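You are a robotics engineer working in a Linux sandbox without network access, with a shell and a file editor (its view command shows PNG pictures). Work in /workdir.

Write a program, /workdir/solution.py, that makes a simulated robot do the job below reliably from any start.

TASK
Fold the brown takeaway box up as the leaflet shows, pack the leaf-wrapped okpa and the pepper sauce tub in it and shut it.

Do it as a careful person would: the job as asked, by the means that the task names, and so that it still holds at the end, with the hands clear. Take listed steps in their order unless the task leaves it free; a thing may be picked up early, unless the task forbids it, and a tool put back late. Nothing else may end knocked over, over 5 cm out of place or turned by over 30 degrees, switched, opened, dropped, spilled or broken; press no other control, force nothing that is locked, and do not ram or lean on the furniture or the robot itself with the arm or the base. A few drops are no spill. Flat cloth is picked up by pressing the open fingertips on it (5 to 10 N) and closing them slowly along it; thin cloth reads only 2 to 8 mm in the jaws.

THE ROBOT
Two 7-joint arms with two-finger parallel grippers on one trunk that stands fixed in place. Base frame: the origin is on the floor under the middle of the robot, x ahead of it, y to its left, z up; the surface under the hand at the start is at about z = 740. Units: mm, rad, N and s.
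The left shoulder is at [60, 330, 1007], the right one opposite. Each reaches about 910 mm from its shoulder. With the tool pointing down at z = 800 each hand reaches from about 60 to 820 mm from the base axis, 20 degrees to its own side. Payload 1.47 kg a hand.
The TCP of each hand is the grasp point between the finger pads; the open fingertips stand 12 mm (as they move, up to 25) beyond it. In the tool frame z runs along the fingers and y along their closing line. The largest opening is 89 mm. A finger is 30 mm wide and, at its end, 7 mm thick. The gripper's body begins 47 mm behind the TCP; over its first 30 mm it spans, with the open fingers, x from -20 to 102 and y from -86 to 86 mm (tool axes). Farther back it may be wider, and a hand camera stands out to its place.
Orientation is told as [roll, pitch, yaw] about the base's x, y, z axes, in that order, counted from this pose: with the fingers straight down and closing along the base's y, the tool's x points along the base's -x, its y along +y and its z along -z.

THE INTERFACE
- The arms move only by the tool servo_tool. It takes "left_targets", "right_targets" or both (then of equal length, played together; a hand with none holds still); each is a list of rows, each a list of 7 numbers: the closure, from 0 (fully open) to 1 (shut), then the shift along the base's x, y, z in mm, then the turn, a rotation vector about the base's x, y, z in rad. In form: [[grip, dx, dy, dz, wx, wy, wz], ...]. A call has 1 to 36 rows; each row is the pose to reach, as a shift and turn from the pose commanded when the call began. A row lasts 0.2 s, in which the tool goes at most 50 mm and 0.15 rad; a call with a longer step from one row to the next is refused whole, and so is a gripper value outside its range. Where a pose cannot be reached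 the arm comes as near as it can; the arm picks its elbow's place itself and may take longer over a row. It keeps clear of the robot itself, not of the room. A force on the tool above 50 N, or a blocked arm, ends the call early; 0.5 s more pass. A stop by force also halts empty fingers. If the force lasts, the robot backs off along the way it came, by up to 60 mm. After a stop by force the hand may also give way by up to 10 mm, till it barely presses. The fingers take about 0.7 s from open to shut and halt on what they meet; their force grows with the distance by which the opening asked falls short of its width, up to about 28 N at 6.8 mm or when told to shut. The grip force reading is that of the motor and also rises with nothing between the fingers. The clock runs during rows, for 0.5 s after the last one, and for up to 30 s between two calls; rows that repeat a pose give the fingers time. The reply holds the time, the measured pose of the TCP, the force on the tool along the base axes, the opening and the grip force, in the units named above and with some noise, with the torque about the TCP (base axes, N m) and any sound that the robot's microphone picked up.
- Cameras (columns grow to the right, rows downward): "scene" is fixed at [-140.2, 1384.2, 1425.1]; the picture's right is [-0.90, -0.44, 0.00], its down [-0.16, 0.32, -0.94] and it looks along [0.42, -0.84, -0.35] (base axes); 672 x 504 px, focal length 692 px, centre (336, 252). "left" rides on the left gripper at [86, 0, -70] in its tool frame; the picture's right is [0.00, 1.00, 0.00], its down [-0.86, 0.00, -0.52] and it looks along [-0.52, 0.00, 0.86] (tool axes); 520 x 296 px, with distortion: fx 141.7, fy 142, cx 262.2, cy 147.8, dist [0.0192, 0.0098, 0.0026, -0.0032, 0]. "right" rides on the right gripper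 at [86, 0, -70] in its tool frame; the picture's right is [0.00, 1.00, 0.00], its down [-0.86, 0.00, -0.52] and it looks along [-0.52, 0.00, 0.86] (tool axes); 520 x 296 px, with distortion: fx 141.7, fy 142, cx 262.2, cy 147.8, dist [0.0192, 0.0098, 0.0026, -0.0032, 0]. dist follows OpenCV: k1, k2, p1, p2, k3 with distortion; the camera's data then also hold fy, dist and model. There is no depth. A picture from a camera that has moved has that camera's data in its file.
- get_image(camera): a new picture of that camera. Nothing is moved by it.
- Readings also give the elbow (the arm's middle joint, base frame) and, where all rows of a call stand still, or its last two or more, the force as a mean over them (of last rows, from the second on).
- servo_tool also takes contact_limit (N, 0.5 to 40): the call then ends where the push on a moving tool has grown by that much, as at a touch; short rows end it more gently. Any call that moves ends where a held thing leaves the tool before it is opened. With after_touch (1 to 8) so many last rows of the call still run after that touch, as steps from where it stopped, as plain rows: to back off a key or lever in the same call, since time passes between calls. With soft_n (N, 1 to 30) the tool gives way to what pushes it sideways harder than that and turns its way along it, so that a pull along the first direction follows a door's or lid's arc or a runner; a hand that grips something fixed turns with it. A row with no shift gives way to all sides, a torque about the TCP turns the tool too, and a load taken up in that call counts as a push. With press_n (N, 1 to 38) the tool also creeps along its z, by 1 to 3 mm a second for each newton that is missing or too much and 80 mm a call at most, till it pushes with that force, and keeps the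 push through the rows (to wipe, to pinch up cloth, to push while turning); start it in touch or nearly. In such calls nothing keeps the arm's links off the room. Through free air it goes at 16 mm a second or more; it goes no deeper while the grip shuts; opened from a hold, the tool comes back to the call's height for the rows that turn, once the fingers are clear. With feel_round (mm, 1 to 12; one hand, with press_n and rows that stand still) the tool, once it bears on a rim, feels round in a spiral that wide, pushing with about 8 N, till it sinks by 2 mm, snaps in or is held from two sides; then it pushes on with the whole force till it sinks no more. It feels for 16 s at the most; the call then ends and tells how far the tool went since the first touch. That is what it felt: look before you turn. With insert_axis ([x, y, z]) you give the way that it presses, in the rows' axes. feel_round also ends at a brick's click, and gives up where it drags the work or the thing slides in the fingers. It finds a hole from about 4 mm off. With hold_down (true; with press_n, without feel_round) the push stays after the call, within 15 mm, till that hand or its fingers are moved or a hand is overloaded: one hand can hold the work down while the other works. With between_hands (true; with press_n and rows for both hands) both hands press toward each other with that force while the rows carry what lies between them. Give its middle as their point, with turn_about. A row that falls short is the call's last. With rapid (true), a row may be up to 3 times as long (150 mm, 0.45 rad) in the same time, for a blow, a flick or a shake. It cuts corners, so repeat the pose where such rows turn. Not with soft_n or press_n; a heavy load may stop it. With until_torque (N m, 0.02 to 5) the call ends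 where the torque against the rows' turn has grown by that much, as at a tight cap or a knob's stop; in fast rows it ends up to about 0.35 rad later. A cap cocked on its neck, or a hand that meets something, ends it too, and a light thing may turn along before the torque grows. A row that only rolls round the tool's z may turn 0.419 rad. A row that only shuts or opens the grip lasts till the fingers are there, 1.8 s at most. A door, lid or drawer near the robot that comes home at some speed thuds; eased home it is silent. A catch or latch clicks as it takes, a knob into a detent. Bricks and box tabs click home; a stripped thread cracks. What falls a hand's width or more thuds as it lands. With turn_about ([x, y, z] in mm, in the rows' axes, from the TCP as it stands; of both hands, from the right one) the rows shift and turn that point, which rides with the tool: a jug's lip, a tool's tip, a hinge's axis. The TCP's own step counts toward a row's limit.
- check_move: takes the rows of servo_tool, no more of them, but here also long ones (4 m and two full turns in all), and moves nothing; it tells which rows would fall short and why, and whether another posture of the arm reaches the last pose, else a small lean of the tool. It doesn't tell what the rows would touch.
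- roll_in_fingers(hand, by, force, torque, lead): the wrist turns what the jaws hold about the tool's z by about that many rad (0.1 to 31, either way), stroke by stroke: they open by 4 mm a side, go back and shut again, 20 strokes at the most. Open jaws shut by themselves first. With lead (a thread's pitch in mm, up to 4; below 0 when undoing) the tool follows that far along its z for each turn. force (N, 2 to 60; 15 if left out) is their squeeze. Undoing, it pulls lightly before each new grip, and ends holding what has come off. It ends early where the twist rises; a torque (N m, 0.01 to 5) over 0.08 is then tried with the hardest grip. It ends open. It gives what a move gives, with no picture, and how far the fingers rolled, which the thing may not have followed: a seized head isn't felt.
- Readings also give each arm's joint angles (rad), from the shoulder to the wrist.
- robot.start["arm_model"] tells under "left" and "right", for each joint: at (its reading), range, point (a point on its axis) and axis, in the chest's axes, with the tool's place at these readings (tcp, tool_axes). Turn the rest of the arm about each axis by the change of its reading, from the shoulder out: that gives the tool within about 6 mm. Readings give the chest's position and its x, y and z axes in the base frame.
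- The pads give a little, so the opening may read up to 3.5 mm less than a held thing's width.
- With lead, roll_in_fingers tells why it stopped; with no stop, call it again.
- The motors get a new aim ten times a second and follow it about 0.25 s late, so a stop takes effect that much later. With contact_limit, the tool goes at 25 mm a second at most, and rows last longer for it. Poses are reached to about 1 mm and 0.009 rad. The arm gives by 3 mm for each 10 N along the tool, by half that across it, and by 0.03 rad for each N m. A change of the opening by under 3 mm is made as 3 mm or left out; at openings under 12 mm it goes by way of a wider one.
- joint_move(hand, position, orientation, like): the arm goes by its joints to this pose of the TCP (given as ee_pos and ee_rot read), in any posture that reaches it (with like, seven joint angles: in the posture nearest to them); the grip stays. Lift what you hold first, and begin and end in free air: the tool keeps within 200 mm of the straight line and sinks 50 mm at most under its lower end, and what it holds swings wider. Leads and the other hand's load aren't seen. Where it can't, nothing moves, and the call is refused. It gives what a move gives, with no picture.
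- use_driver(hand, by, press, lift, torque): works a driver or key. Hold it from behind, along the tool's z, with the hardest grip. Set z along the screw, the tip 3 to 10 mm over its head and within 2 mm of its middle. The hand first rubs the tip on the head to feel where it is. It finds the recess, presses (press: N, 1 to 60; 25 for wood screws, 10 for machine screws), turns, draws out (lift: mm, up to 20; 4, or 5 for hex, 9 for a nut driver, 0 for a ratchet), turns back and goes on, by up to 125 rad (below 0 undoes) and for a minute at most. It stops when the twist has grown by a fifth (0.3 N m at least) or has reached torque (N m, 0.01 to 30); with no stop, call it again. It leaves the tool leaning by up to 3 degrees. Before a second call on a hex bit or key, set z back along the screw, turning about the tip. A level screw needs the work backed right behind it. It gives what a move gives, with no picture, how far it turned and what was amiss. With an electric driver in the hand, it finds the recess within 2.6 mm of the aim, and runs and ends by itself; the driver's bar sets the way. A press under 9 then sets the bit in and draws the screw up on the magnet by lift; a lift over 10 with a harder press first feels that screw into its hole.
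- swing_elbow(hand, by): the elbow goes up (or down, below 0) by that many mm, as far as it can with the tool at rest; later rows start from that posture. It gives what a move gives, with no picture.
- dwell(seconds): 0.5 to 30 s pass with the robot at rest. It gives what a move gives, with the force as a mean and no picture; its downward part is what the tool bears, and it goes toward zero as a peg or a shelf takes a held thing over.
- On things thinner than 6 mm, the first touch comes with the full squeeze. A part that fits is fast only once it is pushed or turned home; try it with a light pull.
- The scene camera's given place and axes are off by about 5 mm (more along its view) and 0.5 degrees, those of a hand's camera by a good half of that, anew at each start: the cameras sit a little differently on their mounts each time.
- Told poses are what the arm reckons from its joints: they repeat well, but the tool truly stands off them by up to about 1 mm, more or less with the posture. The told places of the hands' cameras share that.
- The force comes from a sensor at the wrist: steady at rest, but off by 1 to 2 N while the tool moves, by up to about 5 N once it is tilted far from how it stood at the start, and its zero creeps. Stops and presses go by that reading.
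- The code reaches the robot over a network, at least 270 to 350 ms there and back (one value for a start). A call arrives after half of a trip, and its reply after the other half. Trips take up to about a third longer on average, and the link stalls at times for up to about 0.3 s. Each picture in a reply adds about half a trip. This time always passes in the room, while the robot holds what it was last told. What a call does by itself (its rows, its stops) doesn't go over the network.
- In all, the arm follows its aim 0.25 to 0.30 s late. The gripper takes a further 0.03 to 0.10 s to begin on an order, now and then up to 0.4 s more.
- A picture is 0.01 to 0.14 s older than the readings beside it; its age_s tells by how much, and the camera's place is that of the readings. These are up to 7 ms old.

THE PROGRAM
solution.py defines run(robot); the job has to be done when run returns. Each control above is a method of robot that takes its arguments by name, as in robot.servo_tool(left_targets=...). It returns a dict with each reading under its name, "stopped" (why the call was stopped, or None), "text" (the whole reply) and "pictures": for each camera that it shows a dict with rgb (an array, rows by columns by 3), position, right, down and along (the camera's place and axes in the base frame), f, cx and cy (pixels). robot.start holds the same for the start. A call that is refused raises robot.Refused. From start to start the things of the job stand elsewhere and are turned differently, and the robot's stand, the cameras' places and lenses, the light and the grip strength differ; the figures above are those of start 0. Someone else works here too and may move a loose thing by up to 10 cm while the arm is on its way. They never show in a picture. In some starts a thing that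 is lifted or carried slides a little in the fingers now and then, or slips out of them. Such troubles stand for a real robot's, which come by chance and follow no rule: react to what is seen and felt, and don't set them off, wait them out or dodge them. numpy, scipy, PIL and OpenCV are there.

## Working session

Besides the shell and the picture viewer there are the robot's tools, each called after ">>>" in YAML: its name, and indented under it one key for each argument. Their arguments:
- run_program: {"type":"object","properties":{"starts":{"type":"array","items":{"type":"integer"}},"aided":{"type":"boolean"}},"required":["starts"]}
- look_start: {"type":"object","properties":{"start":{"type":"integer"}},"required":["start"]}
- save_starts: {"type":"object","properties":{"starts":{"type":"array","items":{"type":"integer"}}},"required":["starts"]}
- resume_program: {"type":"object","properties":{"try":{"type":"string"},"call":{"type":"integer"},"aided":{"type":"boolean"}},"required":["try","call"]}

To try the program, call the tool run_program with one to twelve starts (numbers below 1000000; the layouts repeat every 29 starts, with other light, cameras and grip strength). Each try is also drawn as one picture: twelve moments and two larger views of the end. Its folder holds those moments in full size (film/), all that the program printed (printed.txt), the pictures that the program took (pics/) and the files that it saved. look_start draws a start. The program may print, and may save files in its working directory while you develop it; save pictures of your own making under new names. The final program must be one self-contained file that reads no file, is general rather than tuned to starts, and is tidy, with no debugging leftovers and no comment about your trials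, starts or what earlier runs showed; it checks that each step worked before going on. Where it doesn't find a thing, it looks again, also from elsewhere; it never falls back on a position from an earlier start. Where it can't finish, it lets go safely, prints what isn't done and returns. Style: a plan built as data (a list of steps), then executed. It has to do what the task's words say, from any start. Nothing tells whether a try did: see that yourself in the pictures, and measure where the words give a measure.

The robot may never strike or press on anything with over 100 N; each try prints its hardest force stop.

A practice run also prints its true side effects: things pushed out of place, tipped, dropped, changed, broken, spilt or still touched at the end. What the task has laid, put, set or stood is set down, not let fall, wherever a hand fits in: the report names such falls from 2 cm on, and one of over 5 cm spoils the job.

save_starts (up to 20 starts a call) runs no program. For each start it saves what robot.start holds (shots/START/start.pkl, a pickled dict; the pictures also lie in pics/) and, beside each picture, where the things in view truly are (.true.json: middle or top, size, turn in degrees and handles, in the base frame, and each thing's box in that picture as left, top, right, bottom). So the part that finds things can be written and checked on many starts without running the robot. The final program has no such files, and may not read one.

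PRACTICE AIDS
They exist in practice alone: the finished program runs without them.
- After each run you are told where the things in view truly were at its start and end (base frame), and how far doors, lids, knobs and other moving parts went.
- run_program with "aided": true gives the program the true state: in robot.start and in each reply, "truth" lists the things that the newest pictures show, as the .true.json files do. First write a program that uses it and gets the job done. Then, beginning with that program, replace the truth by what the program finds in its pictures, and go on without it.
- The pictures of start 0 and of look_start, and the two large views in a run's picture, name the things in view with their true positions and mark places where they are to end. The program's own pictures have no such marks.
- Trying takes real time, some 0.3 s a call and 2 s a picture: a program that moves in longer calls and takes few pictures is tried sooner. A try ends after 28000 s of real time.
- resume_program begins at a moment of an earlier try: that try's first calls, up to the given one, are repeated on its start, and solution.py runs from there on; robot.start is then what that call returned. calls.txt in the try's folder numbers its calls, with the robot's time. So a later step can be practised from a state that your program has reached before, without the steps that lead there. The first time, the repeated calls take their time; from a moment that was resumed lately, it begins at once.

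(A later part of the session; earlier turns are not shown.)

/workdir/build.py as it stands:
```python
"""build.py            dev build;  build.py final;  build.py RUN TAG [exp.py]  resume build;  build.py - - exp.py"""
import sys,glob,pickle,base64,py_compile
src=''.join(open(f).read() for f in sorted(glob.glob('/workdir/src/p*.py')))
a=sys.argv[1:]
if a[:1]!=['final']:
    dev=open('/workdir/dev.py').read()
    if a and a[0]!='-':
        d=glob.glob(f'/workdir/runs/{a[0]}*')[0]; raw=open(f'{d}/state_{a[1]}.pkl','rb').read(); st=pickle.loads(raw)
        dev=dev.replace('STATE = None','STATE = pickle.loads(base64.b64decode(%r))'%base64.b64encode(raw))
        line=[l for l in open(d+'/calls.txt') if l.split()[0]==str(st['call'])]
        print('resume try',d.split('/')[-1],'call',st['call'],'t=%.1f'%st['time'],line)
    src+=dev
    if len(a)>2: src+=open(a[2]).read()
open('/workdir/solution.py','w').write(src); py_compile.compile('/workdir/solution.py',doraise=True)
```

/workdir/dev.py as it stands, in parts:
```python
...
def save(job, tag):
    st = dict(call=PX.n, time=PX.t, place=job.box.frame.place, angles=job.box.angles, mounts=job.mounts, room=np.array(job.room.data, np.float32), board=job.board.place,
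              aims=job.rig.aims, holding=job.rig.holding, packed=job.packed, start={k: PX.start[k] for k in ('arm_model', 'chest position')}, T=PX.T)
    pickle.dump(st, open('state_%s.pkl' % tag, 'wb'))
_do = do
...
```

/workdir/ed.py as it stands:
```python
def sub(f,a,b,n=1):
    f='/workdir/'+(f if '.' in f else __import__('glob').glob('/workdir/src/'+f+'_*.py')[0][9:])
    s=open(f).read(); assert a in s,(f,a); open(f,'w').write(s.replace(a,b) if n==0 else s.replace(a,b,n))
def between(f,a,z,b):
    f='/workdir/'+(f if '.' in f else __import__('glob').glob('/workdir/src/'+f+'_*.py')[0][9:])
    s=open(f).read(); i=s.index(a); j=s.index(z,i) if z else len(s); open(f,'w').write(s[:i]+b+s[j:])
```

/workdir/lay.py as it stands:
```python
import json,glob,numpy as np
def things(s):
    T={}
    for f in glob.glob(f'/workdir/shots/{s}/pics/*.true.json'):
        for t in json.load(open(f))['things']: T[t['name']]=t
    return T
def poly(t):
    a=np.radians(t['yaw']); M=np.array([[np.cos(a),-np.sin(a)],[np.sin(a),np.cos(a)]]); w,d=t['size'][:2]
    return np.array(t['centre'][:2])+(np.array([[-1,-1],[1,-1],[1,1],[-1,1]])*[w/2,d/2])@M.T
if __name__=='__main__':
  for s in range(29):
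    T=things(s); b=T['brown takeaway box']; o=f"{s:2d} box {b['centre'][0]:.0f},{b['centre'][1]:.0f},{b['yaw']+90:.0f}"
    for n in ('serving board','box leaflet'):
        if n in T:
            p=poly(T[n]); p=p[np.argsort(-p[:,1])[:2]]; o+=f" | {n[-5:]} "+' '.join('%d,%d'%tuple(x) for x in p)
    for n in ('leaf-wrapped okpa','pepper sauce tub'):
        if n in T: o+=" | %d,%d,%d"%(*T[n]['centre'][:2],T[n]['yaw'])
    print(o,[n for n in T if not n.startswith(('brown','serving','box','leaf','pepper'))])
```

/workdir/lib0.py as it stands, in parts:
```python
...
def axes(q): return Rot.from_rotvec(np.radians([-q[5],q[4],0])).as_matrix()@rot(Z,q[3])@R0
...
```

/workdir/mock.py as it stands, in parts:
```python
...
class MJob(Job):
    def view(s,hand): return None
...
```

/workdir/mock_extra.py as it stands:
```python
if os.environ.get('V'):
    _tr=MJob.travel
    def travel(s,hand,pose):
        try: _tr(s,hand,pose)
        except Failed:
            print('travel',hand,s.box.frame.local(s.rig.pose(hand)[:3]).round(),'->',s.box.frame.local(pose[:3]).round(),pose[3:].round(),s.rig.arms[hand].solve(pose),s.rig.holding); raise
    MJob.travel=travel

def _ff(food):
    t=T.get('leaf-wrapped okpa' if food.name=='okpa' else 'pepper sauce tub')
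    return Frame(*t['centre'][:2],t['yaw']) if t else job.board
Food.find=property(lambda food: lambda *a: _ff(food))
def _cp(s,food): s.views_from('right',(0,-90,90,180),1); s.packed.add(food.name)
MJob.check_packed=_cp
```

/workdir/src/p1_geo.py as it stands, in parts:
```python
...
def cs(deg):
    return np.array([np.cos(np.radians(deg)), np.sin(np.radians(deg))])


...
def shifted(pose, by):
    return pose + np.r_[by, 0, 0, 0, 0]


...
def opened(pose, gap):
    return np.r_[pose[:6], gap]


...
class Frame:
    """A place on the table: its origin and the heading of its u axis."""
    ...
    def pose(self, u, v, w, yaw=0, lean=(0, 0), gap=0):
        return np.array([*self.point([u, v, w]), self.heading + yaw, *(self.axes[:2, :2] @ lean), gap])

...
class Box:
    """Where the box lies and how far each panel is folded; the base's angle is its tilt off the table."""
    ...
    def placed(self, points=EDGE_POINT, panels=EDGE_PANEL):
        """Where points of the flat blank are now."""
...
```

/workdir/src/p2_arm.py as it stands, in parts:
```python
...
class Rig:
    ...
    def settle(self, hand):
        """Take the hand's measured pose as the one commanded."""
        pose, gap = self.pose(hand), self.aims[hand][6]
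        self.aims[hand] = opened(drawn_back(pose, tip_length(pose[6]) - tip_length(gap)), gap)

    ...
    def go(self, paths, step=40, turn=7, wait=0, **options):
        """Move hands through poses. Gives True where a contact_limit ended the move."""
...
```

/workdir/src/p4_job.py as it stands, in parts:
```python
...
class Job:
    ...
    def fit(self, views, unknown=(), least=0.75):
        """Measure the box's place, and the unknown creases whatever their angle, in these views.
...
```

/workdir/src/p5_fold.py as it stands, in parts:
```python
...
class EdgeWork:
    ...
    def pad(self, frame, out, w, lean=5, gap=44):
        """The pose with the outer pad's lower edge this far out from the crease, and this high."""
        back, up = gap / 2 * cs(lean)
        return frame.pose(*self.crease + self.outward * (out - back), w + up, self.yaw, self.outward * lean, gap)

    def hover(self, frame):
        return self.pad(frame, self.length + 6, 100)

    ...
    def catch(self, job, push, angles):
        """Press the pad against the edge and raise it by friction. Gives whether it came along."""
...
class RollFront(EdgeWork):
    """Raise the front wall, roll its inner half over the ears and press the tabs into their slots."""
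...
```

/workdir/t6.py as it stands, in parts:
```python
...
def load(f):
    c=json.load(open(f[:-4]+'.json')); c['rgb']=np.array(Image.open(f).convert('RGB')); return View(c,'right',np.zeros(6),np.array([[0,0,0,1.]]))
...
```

```bash
cd /workdir && cat mock.py; ls shots | tr '\n' ' '
```

```text
import pickle,sys,glob,time,os
from lay import things
G={}; exec(''.join(open(f).read() for f in sorted(glob.glob('src/p*.py'))),G); globals().update({k:v for k,v in G.items() if not k.startswith('__')})
NOM={'side':87,'ear':87,'inner wall':22,'wing':92,'flap':72,'back wall':46}
class Mock:
    class Refused(Exception): pass
    def __init__(s,start):
        s.start=start; s.r={k:v for k,v in start.items() if k.startswith(('left_','right_'))}; s.arms={h:Arm(start,h) for h in HANDS}; s.worst=[99,99]; s.job=None; s.nj=0
    def put(s,h,tcp,axes,j=None):
        s.r[h+'_ee_pos']=tcp; s.r[h+'_ee_rot']=Rotation.from_matrix(axes@FINGERS_DOWN).as_euler('xyz')
        if j is None: j=s.arms[h].solve(pose_of(tcp,axes,s.r[h+'_finger_gap']),np.array(s.r[h+'_joint angles']))
        if j is None: print('   NOIK',h,s.job.box.frame.local(tcp).round()); return
        if abs(j[6]-s.r[h+'_joint angles'][6])>3 and s.servo: print('   J7 WRAP',h)
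        s.r[h+'_joint angles']=j
        B=[s.arms[k].balls(np.array(s.r[k+'_joint angles']),s.r[k+'_finger_gap']) for k in HANDS]
        s.worst=np.minimum(s.worst,[gap_between(*B),min(gap_to(s.job.room,b) for b in B)])
    def reply(s): return {**s.r,'stopped':None,'text':'heard: click, click'}
    def dwell(s,seconds): return s.reply()
    def joint_move(s,hand,position,orientation,like):
        s.nj+=1; s.servo=False; s.put(hand,np.array(position),Rotation.from_euler('xyz',orientation).as_matrix()@FINGERS_DOWN,np.array(like)); return s.reply()
    def servo_tool(s,**kw):
        s.servo=True
        for h in HANDS:
            rows=kw.get(h+'_targets')
            if not rows: continue
            assert len(rows)<=36; R=np.array([[0]*7]+rows); assert np.linalg.norm(np.diff(R[:,1:4],axis=0),axis=1).max()<=50,'step'
            Q=Rotation.from_rotvec(R[:,4:]); assert (Q[1:]*Q[:-1].inv()).magnitude().max()<=0.15,'turn'
            p=np.array(s.r[h+'_ee_pos']); A=Rotation.from_euler('xyz',s.r[h+'_ee_rot']).as_matrix()@FINGERS_DOWN
            for r in rows[::-1][::5][::-1]:
                s.r[h+'_finger_gap']=max(3,(1-r[0])*89)+2*(48<(1-r[0])*89<49.5); s.put(h,p+r[1:4],Rotation.from_rotvec(r[4:]).as_matrix()@A)
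            s.r[h+'_ft_force']=-np.array(kw.get('insert_axis',[0,0,0]))*kw.get('press_n',0)
        return s.reply()
class MJob(Job):
    def view(s,hand): return None
    def fit(s,views,unknown=(),**k):
        s.box=s.box.with_angles({n:v for n in unknown for k,v in NOM.items() if n.endswith(k)})
    def survey(s):
        s.surveyed=True
        s.overview(); t=T['brown takeaway box']; s.box=Box(Frame(*t['centre'][:2],t['yaw']+90))
        V=[View(start['pictures'][h],h,np.zeros(6),np.array([[0,0,0,1.]])) for h in HANDS]
        t=T.get('serving board'); s.board=Frame(*t['centre'][:2],t['yaw']) if t else Frame(460,-220,10)
        t=T.get('box leaflet'); lf=find_leaflet(V)
        if t: lf=Frame(*Frame(*t['centre'][:2],t['yaw']+90).point([-96.5,0,0])[:2],t['yaw']+90)
        s.leaflet=cKDTree(leaflet_points(lf)); s.room=cKDTree(np.vstack([board_points(s.board),s.leaflet.data,cloth_points(V)]))
        for hand in ('right','left'):
            n=len(list(islice(s.views_from(hand, SIGN[hand] * np.array([0, 90, 180, 270, 45, 135]), 20, 130),3))); assert n==3,n
exec(open('mock_extra.py').read()) if os.path.exists('mock_extra.py') else None
bo=G['best_of']
def best_of(choices,clearance):
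    c=bo(choices,clearance); r=clearance(c,-99)
    if isinstance(c,np.ndarray): out.append('g%d'%r*int(r<14))
    elif isinstance(c[0],Frame): out.append('%d,%d,%d'%tuple(c[0].place)+(' %s>%s y%d h%d/%d'%(c[1].hand[0],c[1].name[0],c[1].yaw,c[1].hold[2],np.hypot(*c[1].hold[3])) if isinstance(c[1],FoldFlap) and 'side' in c[1].name else '')+(' r%d'%r if r<14 else ''))
    elif isinstance(c[0],list): out.append('<%s%s%s>'%(c[1].hand[0],c[1].side[0],' r%d'%r if r<14 else ''))
    return c
G['best_of']=best_of
for s in (map(int,sys.argv[1:]) if len(sys.argv)>1 else range(29)):
    start=pickle.load(open(f'shots/{s}/start.pkl','rb')); T=things(s); out=[]; t0=time.time()
    m=Mock(start); job=m.job=MJob(m)
    try:
        job.survey()
        for step in PLAN:
            for _ in range(2):
                if not is_done(job,step): do(job,step)
            assert is_done(job,step),step.title
            out.append('|')
    except Failed as e: out.append('FAILED %s'%e)
    print(s,*out,'worst',np.round(m.worst),'J',m.nj,'%.0fs'%(time.time()-t0),flush=True)
0 1 10 11 12 13 14 15 16 17 18 19 2 20 21 22 23 24 25 26 27 28 3 4 5 6 7 8 9 
```

```bash
cd /workdir && ./P 056_start1 233 256 120; ./P 056_start1 264 285 110; for s in 0 7 11 19; do grep -E "IW=6[0-9] WT|IW=[0-9]+ WT=1[0-9]" runs/056_start$s/log.txt | head -2 | cut -c1-100; done
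```

```text
233 s r:-69,-1,23.0 g19 F-1,-8,5
234 s r:-70,-1,34.7 g19 F-1,-9,5 IW=66 WT=93
235 P r:-69,1,32.9 g20 F-8,-18,36
236 P r:-69,1,32.0 g20 F-8,-19,37
237 P r:-68,4,25.6 g22 F-4,-11,37 IW=68
238 P r:-68,4,25.6 g21 F-5,-11,36 IW=70
239 P r:-68,4,25.5 g21 F-4,-9,35 IW=72 WT=90
240 P r:-69,4,25.0 g21 F-5,-10,36 IW=74
241 P r:-68,4,24.2 g21 F-4,-9,36 WT=88
242 s r:-68,4,23.8 g21 F8,8,7 IW=76
243 s r:-72,-15,46.1 g18 F2,2,3 ELBOW-378 IW=69 WT=91 box=488,196,14,t0 LEFT
244 s r:-68,-19,125.8 g18 ELBOW-395 FW=51 IW=45 LFE=88 LS=85 RFE=88 RS=85 WT=56
245 s l:50,6,114.4 g0 ELBOW-395 box=488,200,13,t0
246 J r:-67,-23,260.0 g18
247 J r:-120,-352,289.2 g18
248 s r:-120,-352,289.8 g0
249 J l:-12,4,157.5 g0
250 s l:-12,5,169.9 g89
   fit l err 12.6,1.3,-1.5 share 0.54 doubt 71.9 
   fit l err -25.5,0.0,0.1 share 0.55 doubt 1.0 
   fit l err -22.2,-0.4,0.3 share 0.53 doubt 1.1 
   FAILED the box is not where it should be
252 J l:4,19,169.7 g89
   fit ll err -0.0,-0.3,0.5 share 0.87 doubt 0.4 
== step 3 raise the front wall and lock it call 253 t=607
   chose [488. 200.  14.] RollFront{'hand': 'right', 'yaw': -90} room 15 0.0s
254 J r:-166,-2,258.5 g0
255 J r:-166,-2,100.7 g0
256 s r:-166,-2,101.8 g44
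265 s r:-167,-3,7.7 g44
266 s r:-167,-3,2.8 g44
267 s r:-168,-3,2.0 g44
268 s r:-167,-3,1.4 g44
269 s r:-168,-3,0.4 g44
270 s r:-167,-3,0.0 g44
271 P r:-137,-3,14.6 g44 FW=60
272 s r:-122,-3,48.0 g44 FW=70
273 s r:-166,-3,102.0 g44 FW=51
   fit r err -1.0,-3.0,-0.0 share 0.77 doubt 1.0  IW 88/45
275 s r:-210,-4,6.3 g0
276 s r:-87,-3,73.1 g42
277 s r:-69,-3,58.0 g47 F-2,-2,3 IW=48 WT=66
278 s r:-59,-2,48.2 g49 F-2,-1,5 FW=78 IW=40 LFE=94 LS=88 RFE=93 RS=88 WT=69
279 s r:-59,-2,42.7 g47 F-2,-1,5 FW=83
280 s r:-61,-2,36.6 g43 F-1,-1,6 FW=87 IW=51 LFE=90 RFE=90
281 s r:-63,-2,31.8 g38 F-2,-2,7 FW=91 IW=60 LFE=93 RFE=93 WT=74
282 s r:-63,-2,27.4 g31 F2,-0,7 FW=88 IW=64 LFE=89 RFE=89 WT=82
283 s r:-64,-2,26.9 g31 F4,-0,9 IW=66
284 s r:-65,-2,26.5 g31 F8,-4,5
285 s r:-70,6,43.7 g31 F4,5,13 IW=64 WT=88
184 s r:-118,1,50.8 g45 F-4,0,2 FW=0 IW=67 WT=16 box=490,205,10,t0
188 s r:-84,-0,74.1 g42 F-1,-1,2 FW=69 IW=64 WT=14
178 s r:-119,2,50.8 g44 F-4,1,3 FW=0 IW=65 WT=17 box=490,204,10,t0
188 s r:-63,2,28.1 g32 F0,-0,8 IW=119 WT=18
184 s r:-119,1,51.1 g45 F-3,1,2 FW=0 IW=61 WT=19 box=489,224,10,t0
188 s r:-85,0,74.0 g42 F-1,0,2 FW=74 IW=53 WT=16
181 s r:-117,0,50.2 g45 F-4,1,2 FW=0 IW=69 WT=14
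185 s r:-83,-0,74.0 g42 F-2,1,1 FW=63 IW=68 WT=13
```

```bash
cd /workdir && cat > x2.py <<'E'
def experiment(job):
    rig = job.rig; way = RollFront(); hand = 'right'
    job.fit([job.view(hand)], least=0.5)
    frame = job.box.frame
    way.catch(job, 11, (2, 4, 6))
    inward = frame.axes @ X
    for push, rise in VARIANT:
        here = rig.aims[hand]
        rig.go({hand: shifted(here, rise * Z + 0.2 * rise * inward)}, step=1, wait=6 if not rise else 1, press_n=push, insert_axis=inward.tolist())
    for angle in (35, 45, 55, 65):
        rig.go({hand: way.pad(frame, 50 + 54 * cs(angle)[0], 50 * cs(angle)[1])}, step=3)
    rig.go({hand: [way.pad(frame, 95, 45), way.pad(frame, 115, 45), way.hover(frame)]}, wait=2)
    rig.settle(hand)
VARIANT = ((20, 0), (20, 4), (20, 4), (20, 4))
E
python3 - <<'E'
import pickle
st=pickle.load(open('/workdir/runs/056_start1/state_3.pkl','rb'))
print(st['call'],st['place'],st['angles'])
E
sed -n '185,192p' runs/056_start1/calls.txt | cut -c1-150; cat lay.py | head -30
```

```text
400 [491.81457105 199.34793472  13.04700812] {'base': 0.0, 'front wall': np.float64(49.38003360981403), 'wall top': np.float64(64.77681440682838), 'inner wall': np.float64(92.76075168245076), 'back wall': 0.0, 'lid': 0.0, 'flap': 0.0, 'left side': np.float64(85.5264206764795), 'left front ear': np.float64(90.05120386253996), 'left back ear': np.float64(86.94695905342398), 'left wing': 0.0, 'right side': np.float64(85.18420568817344), 'right front ear': np.float64(88.89875287371048), 'right back ear': np.float64(92.54069711596743), 'right wing': 0.0}
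185 448.3 s get_image
186 448.8 s get_image
187 452.2 s servo_tool
188 455.2 s servo_tool
189 457.2 s servo_tool
190 457.6 s get_image
191 460.5 s servo_tool
192 462.3 s servo_tool
import json,glob,numpy as np
def things(s):
    T={}
    for f in glob.glob(f'/workdir/shots/{s}/pics/*.true.json'):
        for t in json.load(open(f))['things']: T[t['name']]=t
    return T
def poly(t):
    a=np.radians(t['yaw']); M=np.array([[np.cos(a),-np.sin(a)],[np.sin(a),np.cos(a)]]); w,d=t['size'][:2]
    return np.array(t['centre'][:2])+(np.array([[-1,-1],[1,-1],[1,1],[-1,1]])*[w/2,d/2])@M.T
if __name__=='__main__':
  for s in range(29):
    T=things(s); b=T['brown takeaway box']; o=f"{s:2d} box {b['centre'][0]:.0f},{b['centre'][1]:.0f},{b['yaw']+90:.0f}"
    for n in ('serving board','box leaflet'):
        if n in T:
            p=poly(T[n]); p=p[np.argsort(-p[:,1])[:2]]; o+=f" | {n[-5:]} "+' '.join('%d,%d'%tuple(x) for x in p)
    for n in ('leaf-wrapped okpa','pepper sauce tub'):
        if n in T: o+=" | %d,%d,%d"%(*T[n]['centre'][:2],T[n]['yaw'])
    print(o,[n for n in T if not n.startswith(('brown','serving','box','leaf','pepper'))])
```

```bash
cd /workdir && python3 - <<'E'
from ed import *
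sub('dev.py',"    pickle.dump(st, open('state_%s.pkl' % tag, 'wb'))","    import os\n    while os.path.exists('state_%s.pkl' % tag): tag = str(tag) + 'r'\n    pickle.dump(st, open('state_%s.pkl' % tag, 'wb'))")
sub('x2.py',"    job.fit([job.view(hand)], least=0.5)\n","""    PX.n = 189
    job.box = Box(Frame(485, 205, 10), job.box.angles | {'front wall': 0, 'wall top': 0, 'inner wall': 0})
    rig.aims = {'left': opened(rig.pose('left'), 0), 'right': opened(rig.pose('right'), 44)}
    job.fit([job.view(hand)], least=0.5)
""")
E
python3 build.py 056_start1 3 x2.py; python3 - <<'E'
import sys; sys.path.insert(0,'/workdir')
from lay import *
G={}; import glob
exec(''.join(open(f).read() for f in sorted(glob.glob('/workdir/src/p*.py'))),G)
for s in range(29):
    T=things(s); b=T['brown takeaway box']; B=G['Box'](G['Frame'](*b['centre'][:2],b['yaw']+90)).placed()
    o=f"{s:2d} box {b['centre'][0]:.0f},{b['centre'][1]:.0f},{b['yaw']+90:.0f} x {B[:,0].min():.0f}..{B[:,0].max():.0f}"
    if 'serving board' in T: p=poly(T['serving board']); o+=f" board x {p[:,0].min():.0f}..{p[:,0].max():.0f} y..{p[:,1].max():.0f}"
    if 'box leaflet' in T: p=poly(T['box leaflet']); p=p[np.argsort(-p[:,1])[:2]]; o+=" leaflet "+' '.join('%d,%d'%tuple(x) for x in p)
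    print(o)
E
```

```text
resume try 056_start1 call 400 t=946.6 ['400 947.0 s get_image\n']
 0 box 492,151,9 x 299..811 board x 361..575 y..-20
 1 box 605,177,121 x 367..785 board x 398..646 y..-54 leaflet 786,30 971,-22
 2 box 504,182,25 x 304..815 board x 378..616 y..-42
 3 box 533,140,40 x 340..815 board x 312..542 y..-25
 4 box 435,120,60 x 255..670 board x 281..529 y..-154 leaflet 717,-16 901,-73
 5 box 537,27,-2 x 350..851 board x 377..557 y..-159
 6 box 364,241,-9 x 171..683 board x 251..489 y..74 leaflet 630,100 823,90
 7 box 480,283,80 x 323..651 board x 272..458 y..-39 leaflet 649,126 829,57
 8 box 487,133,31 x 288..789 board x 309..531 y..-119 leaflet 637,-111 828,-138
 9 box 428,228,33 x 230..726 board x 354..546 y..-8 leaflet 824,26 631,23
10 box 539,119,-1 x 353..852 board x 419..613 y..-128
11 box 401,245,-4 x 212..717 board x 194..426 y..81 leaflet 497,30 690,27
12 box 466,180,18 x 267..783 board x 335..543 y..-61
13 box 441,136,-11 x 247..760 board x 227..423 y..-79
14 box 521,270,-6 x 331..838 board x 369..557 y..10 leaflet 890,116 700,83
15 box 471,168,-19 x 272..788 board x 194..440 y..-17
16 box 406,77,85 x 256..557
17 box 471,73,9 x 278..790 board x 243..479 y..-170 leaflet 611,-125 802,-155
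18 box 515,93,20 x 316..831 board x 388..618 y..-119
19 box 362,29,-5 x 172..679 board x 239..485 y..-132 leaflet 601,-145 794,-152
20 box 411,222,31 x 212..713 board x 230..464 y..-5 leaflet 784,49 592,35
21 box 535,137,13 x 339..854 board x 283..531 y..-72 leaflet 593,-130 786,-140
22 box 507,116,-18 x 308..824 board x 366..614 y..-70 leaflet 830,-80 1017,-127
23 box 443,226,-15 x 246..762 board x 315..553 y..38
24 box 379,38,1 x 193..692 board x 212..438 y..-134 leaflet 643,-143 827,-200
25 box 392,147,3 x 204..707 board x 226..432 y..-28 leaflet 471,-5 664,-12
26 box 415,167,-11 x 221..734 board x 278..498 y..-1
27 box 439,40,12 x 244..758 board x 282..516 y..-131 leaflet 723,-108 540,-168
28 box 430,87,-2 x 243..744 board x 250..464 y..-141 leaflet 677,-148 491,-198
```

>>> resume_program:
  try: "056_start1"
  call: 189
  aided: true

```text
start 1: the program ran to its end; ended at 489 s after 17 calls; force stops 0; side effects: order box is still touched; picture: runs/061_start1/film.png
truly, at the start (base frame, mm): brown takeaway box middle [605.0, 177.0, 741.0], turned 31.0 degrees; leaf-wrapped okpa middle [551.0, -208.0, 765.0], turned -132.0 degrees; brown takeaway box inside top [604.0, 178.0, 743.0], turned 31.0 degrees; pepper sauce tub middle [490.0, -146.0, 764.0], turned -135.0 degrees; serving board middle [522.0, -178.0, 744.0], turned -135.0 degrees; brown takeaway box left back ear middle [452.0, 202.0, 741.0], turned to 0.0 degrees (shut 90.0, open 0.0); brown takeaway box left lid wing middle [409.0, 293.0, 741.0], turned to 0.0 degrees (shut 90.0, open 0.0); brown takeaway box left front ear middle [559.0, 28.0, 741.0], turned to -0.0 degrees (shut 90.0, open 0.0); brown takeaway box left side middle [505.0, 116.0, 741.0], turned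 to 0.0 degrees (shut 90.0, open 0.0); brown takeaway box back wall middle [551.0, 263.0, 741.0], turned to -0.0 degrees (shut 90.0, open 0.0); brown takeaway box lid middle [501.0, 346.0, 741.0], turned to 0.0 degrees (shut 90.0, open 0.0); brown takeaway box lid flap middle [453.0, 424.0, 741.0], turned to 0.0 degrees (shut 90.0, open 0.0); box leaflet middle [821.0, -198.0, 873.0], turned -106.0 degrees; brown takeaway box inner wall middle [687.0, 42.0, 741.0], turned to -0.0 degrees (shut 90.0, open 0.0); brown takeaway box wall top middle [673.0, 66.0, 741.0], turned to -0.0 degrees (shut 90.0, open 0.0); brown takeaway box right lid wing middle [590.0, 404.0, 741.0], turned to 0.0 degrees (shut 90.0, open 0.0)
truly, at the end (base frame, mm): brown takeaway box middle [494.0, 206.0, 741.0], turned -80.0 degrees; leaf-wrapped okpa middle [551.0, -208.0, 765.0], turned -132.0 degrees; brown takeaway box inside top [495.0, 207.0, 743.0], turned -80.0 degrees; pepper sauce tub middle [490.0, -146.0, 764.0], turned -135.0 degrees; brown takeaway box back wall middle [594.0, 224.0, 741.0], turned to 0.3 degrees (shut 90.0, open 0.0); brown takeaway box right back ear middle [577.0, 154.0, 769.0], turned to 89.1 degrees (shut 90.0, open 0.0); brown takeaway box left back ear middle [556.0, 284.0, 769.0], turned to 87.1 degrees (shut 90.0, open 0.0); brown takeaway box right side middle [509.0, 114.0, 767.0], turned to 84.7 degrees (shut 90.0, open 0.0); brown takeaway box left side middle [478.0, 299.0, 767.0], turned to 84.5 degrees (shut 90.0, open 0.0); brown takeaway box inner wall middle [341.0, 181.0, 755.0], turned to 0.6 degrees (shut 90.0, open 0.0); brown takeaway box wall top middle [366.0, 185.0, 743.0], turned to 24.2 degrees (shut 90.0, open 0.0); brown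 takeaway box right front ear middle [431.0, 130.0, 769.0], turned to 87.7 degrees (shut 90.0, open 0.0); brown takeaway box left front ear middle [410.0, 258.0, 769.0], turned to 88.1 degrees (shut 90.0, open 0.0); brown takeaway box front wall middle [393.0, 189.0, 742.0], turned to 0.2 degrees (shut 90.0, open 0.0); brown takeaway box lid middle [689.0, 240.0, 742.0], turned to -0.2 degrees (shut 90.0, open 0.0); brown takeaway box right lid wing middle [710.0, 136.0, 742.0], turned to 0.2 degrees (shut 90.0, open 0.0)
truly, parts that move: brown takeaway box left back ear turns from 90 (shut) to 0 (open) degrees: 0 at the start, -15 to 147.9 on the way, 87.1 at the end; brown takeaway box left lid wing turns from 90 (shut) to 0 (open) degrees: 0 at the start, 0 to 0.1 on the way, 0.1 at the end; brown takeaway box left front ear turns from 90 (shut) to 0 (open) degrees: -0 at the start, -15 to 149.6 on the way, 88.1 at the end; brown takeaway box left side turns from 90 (shut) to 0 (open) degrees: 0 at the start, 0 to 141.8 on the way, 84.5 at the end; brown takeaway box back wall turns from 90 (shut) to 0 (open) degrees: -0 at the start, -0.2 to 0.3 on the way, 0.3 at the end; brown takeaway box lid turns from 90 (shut) to 0 (open) degrees: 0 at the start, -0.2 to 0.1 on the way, -0.2 at the end; brown takeaway box lid flap turns from 90 (shut) to 0 (open) degrees: 0 at the start, 0 to 0 on the way, 0 at the end; brown takeaway box inner wall turns from 90 (shut) to 0 (open) degrees: -0 at the start, -0 to 14.6 on the way, 0.6 at the end
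t=489 {'LBE': 87, 'LFE': 88, 'LS': 84, 'RBE': 89, 'RFE': 88, 'RS': 85, 'WT': 24}
```

```bash
cd /workdir && ./P 061_start1 0 999 130
```

```text
   fit r err -0.7,-2.3,-0.6 share 0.66 doubt 0.9 
   fit r err -0.8,-2.4,-0.6 share 0.66 doubt 0.9 
   fit r err -0.7,-2.4,-0.6 share 0.66 doubt 0.9 
191 s r:-167,-1,7.1 g44 LBE=87 LFE=88 LS=85 RBE=89 RFE=88 RS=85 box=485,205,10,t0 OK=-6,-418,25,y-142,t1 TUB=-56,-346,24,y-145,t0
192 s r:-167,-0,2.5 g44
193 s r:-167,-1,1.7 g44
194 s r:-167,-1,1.0 g44
195 s r:-167,-1,0.4 g44
196 s r:-167,-1,0.1 g44
197 P r:-158,0,6.6 g46 F-10,-1,0 FW=3
198 P r:-157,2,6.0 g47 F-18,-2,1 FW=0 IW=2 WT=2 box=492,206,10,t0
199 P r:-156,1,10.6 g47 F-19,-2,2 IW=6 WT=6
200 P r:-155,1,15.3 g47 F-20,-3,4 IW=10 WT=9
201 P r:-153,1,20.1 g47 F-19,-3,5 IW=12 WT=12
202 s r:-151,1,33.1 g45 F-8,5,2 FW=5 WT=15 box=494,207,10,t0
203 s r:-146,1,40.2 g46 F-10,4,4 IW=15 WT=23
204 s r:-136,1,46.7 g45 F-6,5,3 FW=0 WT=42
205 s r:-124,-4,48.6 g44 F-4,0,2 FW=6 IW=11 WT=54
206 s r:-160,-3,103.8 g44 FW=0 IW=0 WT=24
== end call 206 t=489
```

```bash
cd /workdir && cat > x2.py <<'E'
def experiment(job):
    rig = job.rig; way = RollFront(); hand = 'right'
    PX.n = 189
    job.box = Box(Frame(485, 205, 10), job.box.angles | {'front wall': 0, 'wall top': 0, 'inner wall': 0})
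    rig.aims = {'left': opened(rig.pose('left'), 0), 'right': opened(rig.pose('right'), 44)}
    job.fit([job.view(hand)], least=0.5)
    frame = job.box.frame
    way.catch(job, 16, np.arange(1, 18.1, 1))
    for angle in (50, 57, 65):
        rig.go({hand: way.pad(frame, 44 + 54 * cs(angle)[0], 50 * cs(angle)[1])}, step=3)
    rig.go({hand: [way.pad(frame, 95, 45), way.pad(frame, 115, 45), way.hover(frame)]}, wait=2)
    rig.settle(hand)
E
python3 build.py 056_start1 3 x2.py
```

```text
resume try 056_start1 call 400 t=946.6 ['400 947.0 s get_image\n']
```

>>> resume_program:
  try: "056_start1"
  call: 189
  aided: true

```text
start 1: the program ran to its end; ended at 483 s after 12 calls; force stops 0; side effects: order box is still touched; picture: runs/062_start1/film.png
truly, at the start (base frame, mm): brown takeaway box middle [605.0, 177.0, 741.0], turned 31.0 degrees; leaf-wrapped okpa middle [551.0, -208.0, 765.0], turned -132.0 degrees; brown takeaway box inside top [604.0, 178.0, 743.0], turned 31.0 degrees; pepper sauce tub middle [490.0, -146.0, 764.0], turned -135.0 degrees; serving board middle [522.0, -178.0, 744.0], turned -135.0 degrees; brown takeaway box left back ear middle [452.0, 202.0, 741.0], turned to 0.0 degrees (shut 90.0, open 0.0); brown takeaway box left lid wing middle [409.0, 293.0, 741.0], turned to 0.0 degrees (shut 90.0, open 0.0); brown takeaway box left front ear middle [559.0, 28.0, 741.0], turned to -0.0 degrees (shut 90.0, open 0.0); brown takeaway box left side middle [505.0, 116.0, 741.0], turned to 0.0 degrees (shut 90.0, open 0.0); brown takeaway box back wall middle [551.0, 263.0, 741.0], turned to -0.0 degrees (shut 90.0, open 0.0); brown takeaway box lid middle [501.0, 346.0, 741.0], turned to 0.0 degrees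 (shut 90.0, open 0.0); brown takeaway box lid flap middle [453.0, 424.0, 741.0], turned to 0.0 degrees (shut 90.0, open 0.0); box leaflet middle [821.0, -198.0, 873.0], turned -106.0 degrees; brown takeaway box inner wall middle [687.0, 42.0, 741.0], turned to -0.0 degrees (shut 90.0, open 0.0); brown takeaway box wall top middle [673.0, 66.0, 741.0], turned to -0.0 degrees (shut 90.0, open 0.0); brown takeaway box right lid wing middle [590.0, 404.0, 741.0], turned to 0.0 degrees (shut 90.0, open 0.0)
truly, at the end (base frame, mm): brown takeaway box middle [490.0, 206.0, 741.0], turned -80.0 degrees; leaf-wrapped okpa middle [551.0, -208.0, 765.0], turned -132.0 degrees; brown takeaway box inside top [492.0, 206.0, 743.0], turned -80.0 degrees; pepper sauce tub middle [490.0, -146.0, 764.0], turned -135.0 degrees; brown takeaway box back wall middle [590.0, 223.0, 741.0], turned to 0.2 degrees (shut 90.0, open 0.0); brown takeaway box right back ear middle [574.0, 153.0, 769.0], turned to 89.1 degrees (shut 90.0, open 0.0); brown takeaway box left back ear middle [552.0, 283.0, 769.0], turned to 87.1 degrees (shut 90.0, open 0.0); brown takeaway box right side middle [506.0, 113.0, 767.0], turned to 84.7 degrees (shut 90.0, open 0.0); brown takeaway box left side middle [474.0, 298.0, 767.0], turned to 84.5 degrees (shut 90.0, open 0.0); brown takeaway box inner wall middle [337.0, 179.0, 755.0], turned to 20.8 degrees (shut 90.0, open 0.0); brown takeaway box wall top middle [362.0, 184.0, 742.0], turned to 9.1 degrees (shut 90.0, open 0.0); brown takeaway box right front ear middle [428.0, 129.0, 769.0], turned to 87.8 degrees (shut 90.0, open 0.0); brown takeaway box left front ear middle [406.0, 257.0, 769.0], turned to 88.1 degrees (shut 90.0, open 0.0); brown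 takeaway box front wall middle [390.0, 188.0, 742.0], turned to 0.1 degrees (shut 90.0, open 0.0); brown takeaway box lid middle [685.0, 239.0, 742.0], turned to -0.2 degrees (shut 90.0, open 0.0); brown takeaway box right lid wing middle [706.0, 135.0, 742.0], turned to 0.2 degrees (shut 90.0, open 0.0)
truly, parts that move: brown takeaway box left back ear turns from 90 (shut) to 0 (open) degrees: 0 at the start, 0 to 87.1 on the way, 87.1 at the end; brown takeaway box left lid wing turns from 90 (shut) to 0 (open) degrees: 0 at the start, 0 to 0 on the way, 0 at the end; brown takeaway box left front ear turns from 90 (shut) to 0 (open) degrees: -0 at the start, -0 to 88.2 on the way, 88.1 at the end; brown takeaway box left side turns from 90 (shut) to 0 (open) degrees: 0 at the start, 0 to 84.6 on the way, 84.5 at the end; brown takeaway box back wall turns from 90 (shut) to 0 (open) degrees: -0 at the start, -0 to 0.2 on the way, 0.2 at the end; brown takeaway box lid turns from 90 (shut) to 0 (open) degrees: 0 at the start, -0.2 to 0 on the way, -0.2 at the end; brown takeaway box lid flap turns from 90 (shut) to 0 (open) degrees: 0 at the start, 0 to 0 on the way, 0 at the end; brown takeaway box inner wall turns from 90 (shut) to 0 (open) degrees: -0 at the start, -0 to 47.4 on the way, 20.8 at the end
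t=483 {'IW': 21, 'LBE': 87, 'LFE': 88, 'LS': 84, 'RBE': 89, 'RFE': 88, 'RS': 85, 'WT': 9}
```

```bash
cd /workdir && ./P 062_start1 195 999 130
```

```text
195 s r:-167,-0,0.7 g44
196 s r:-167,-1,-0.2 g44 F-1,-0,2
197 P r:-149,0,30.6 g46 F-13,-2,5 IW=17 WT=21 box=490,206,10,t0
198 s r:-136,-0,43.2 g45 F-9,-1,8 IW=36 WT=23
199 s r:-128,-2,43.6 g44 F-5,0,3 FW=4 IW=42
200 s r:-121,-2,47.0 g44 F-4,1,2 FW=6 IW=47
201 s r:-163,-2,101.8 g43 FW=0 IW=21 WT=9
== end call 201 t=483
```

```bash
cd /workdir && cat > x2.py <<'E'
def experiment(job):
    rig = job.rig; way = RollFront(); hand = 'right'
    PX.n = 189
    job.box = Box(Frame(485, 205, 10), job.box.angles | {'front wall': 0, 'wall top': 0, 'inner wall': 0})
    rig.aims = {'left': opened(rig.pose('left'), 0), 'right': opened(rig.pose('right'), 44)}
    job.fit([job.view(hand)], least=0.5)
    frame = job.box.frame
    way.catch(job, 11, (2, 4, 6))
    for stage in ((98, 16, -2), (94, 24, -12), (88, 31, -15)):
        rig.go({hand: way.pad(frame, *stage)}, step=1.5, turn=2, wait=1, press_n=21, insert_axis=frame.axes[:, 0].tolist())
    for stage in ((76, 38, -12, 38), (66, 45, -5, 34)):
        rig.go({hand: way.pad(frame, *stage)}, step=3, turn=3)
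    rig.go({hand: [way.pad(frame, 95, 45), way.pad(frame, 115, 45), way.hover(frame)]}, wait=2)
    rig.settle(hand)
E
python3 build.py 056_start1 3 x2.py
```

```text
resume try 056_start1 call 400 t=946.6 ['400 947.0 s get_image\n']
```

>>> resume_program:
  try: "056_start1"
  call: 189
  aided: true

```text
start 1: the program ran to its end; ended at 485 s after 14 calls; force stops 0; side effects: order box is still touched; picture: runs/063_start1/film.png
truly, at the start (base frame, mm): brown takeaway box middle [605.0, 177.0, 741.0], turned 31.0 degrees; leaf-wrapped okpa middle [551.0, -208.0, 765.0], turned -132.0 degrees; brown takeaway box inside top [604.0, 178.0, 743.0], turned 31.0 degrees; pepper sauce tub middle [490.0, -146.0, 764.0], turned -135.0 degrees; serving board middle [522.0, -178.0, 744.0], turned -135.0 degrees; brown takeaway box left back ear middle [452.0, 202.0, 741.0], turned to 0.0 degrees (shut 90.0, open 0.0); brown takeaway box left lid wing middle [409.0, 293.0, 741.0], turned to 0.0 degrees (shut 90.0, open 0.0); brown takeaway box left front ear middle [559.0, 28.0, 741.0], turned to -0.0 degrees (shut 90.0, open 0.0); brown takeaway box left side middle [505.0, 116.0, 741.0], turned to 0.0 degrees (shut 90.0, open 0.0); brown takeaway box back wall middle [551.0, 263.0, 741.0], turned to -0.0 degrees (shut 90.0, open 0.0); brown takeaway box lid middle [501.0, 346.0, 741.0], turned to 0.0 degrees (shut 90.0, open 0.0); brown takeaway box lid flap middle [453.0, 424.0, 741.0], turned to 0.0 degrees (shut 90.0, open 0.0); box leaflet middle [821.0, -198.0, 873.0], turned -106.0 degrees; brown takeaway box inner wall middle [687.0, 42.0, 741.0], turned to -0.0 degrees (shut 90.0, open 0.0); brown takeaway box wall top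 middle [673.0, 66.0, 741.0], turned to -0.0 degrees (shut 90.0, open 0.0); brown takeaway box right lid wing middle [590.0, 404.0, 741.0], turned to 0.0 degrees (shut 90.0, open 0.0)
truly, at the end (base frame, mm): brown takeaway box middle [491.0, 206.0, 741.0], turned -80.0 degrees; leaf-wrapped okpa middle [551.0, -208.0, 765.0], turned -132.0 degrees; brown takeaway box inside top [493.0, 206.0, 743.0], turned -80.0 degrees; pepper sauce tub middle [490.0, -146.0, 764.0], turned -135.0 degrees; brown takeaway box back wall middle [591.0, 223.0, 741.0], turned to 0.2 degrees (shut 90.0, open 0.0); brown takeaway box right back ear middle [575.0, 153.0, 769.0], turned to 89.1 degrees (shut 90.0, open 0.0); brown takeaway box left back ear middle [554.0, 284.0, 769.0], turned to 87.1 degrees (shut 90.0, open 0.0); brown takeaway box right side middle [507.0, 113.0, 767.0], turned to 84.7 degrees (shut 90.0, open 0.0); brown takeaway box left side middle [475.0, 298.0, 767.0], turned to 84.5 degrees (shut 90.0, open 0.0); brown takeaway box inner wall middle [340.0, 180.0, 756.0], turned to 34.9 degrees (shut 90.0, open 0.0); brown takeaway box wall top middle [363.0, 184.0, 742.0], turned to 0.9 degrees (shut 90.0, open 0.0); brown takeaway box front wall middle [391.0, 189.0, 742.0], turned to 0.2 degrees (shut 90.0, open 0.0); brown takeaway box right front ear middle [429.0, 130.0, 769.0], turned to 87.7 degrees (shut 90.0, open 0.0); brown takeaway box left front ear middle [407.0, 257.0, 769.0], turned to 88.1 degrees (shut 90.0, open 0.0); brown takeaway box lid middle [687.0, 239.0, 742.0], turned to -0.2 degrees (shut 90.0, open 0.0); brown takeaway box right lid wing middle [708.0, 135.0, 742.0], turned to 0.2 degrees (shut 90.0, open 0.0)
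truly, parts that move: brown takeaway box left back ear turns from 90 (shut) to 0 (open) degrees: 0 at the start, 0 to 87.1 on the way, 87.1 at the end; brown takeaway box left lid wing turns from 90 (shut) to 0 (open) degrees: 0 at the start, 0 to 0 on the way, 0 at the end; brown takeaway box left front ear turns from 90 (shut) to 0 (open) degrees: -0 at the start, -0 to 88.2 on the way, 88.1 at the end; brown takeaway box left side turns from 90 (shut) to 0 (open) degrees: 0 at the start, 0 to 84.6 on the way, 84.5 at the end; brown takeaway box back wall turns from 90 (shut) to 0 (open) degrees: -0 at the start, -0 to 0.2 on the way, 0.2 at the end; brown takeaway box lid turns from 90 (shut) to 0 (open) degrees: 0 at the start, -0.2 to 0 on the way, -0.2 at the end; brown takeaway box lid flap turns from 90 (shut) to 0 (open) degrees: 0 at the start, 0 to 0 on the way, 0 at the end; brown takeaway box inner wall turns from 90 (shut) to 0 (open) degrees: -0 at the start, -0 to 72 on the way, 34.9 at the end
t=484 {'IW': 35, 'LBE': 87, 'LFE': 88, 'LS': 84, 'RBE': 89, 'RFE': 88, 'RS': 85}
```

```bash
cd /workdir && ./P 063_start1 195 999 130
```

```text
195 s r:-167,-1,0.6 g44
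196 s r:-167,-1,-0.1 g44
197 P r:-158,0,6.8 g46 F-10,-1,0 FW=3
198 P r:-154,1,17.1 g47 F-18,-2,5 FW=0 IW=12 WT=12 box=491,206,10,t0
199 P r:-149,1,23.1 g47 F-16,0,7 IW=22 WT=15
200 P r:-144,1,28.5 g47 F-15,3,10 IW=34 WT=13
201 s r:-137,1,36.6 g41 F-10,5,12 IW=52 WT=9
202 s r:-122,-7,39.2 g35 F-3,-1,2 FW=2 IW=72 WT=11
203 s r:-161,-7,97.3 g44 FW=0 IW=35 WT=0
== end call 203 t=484
```

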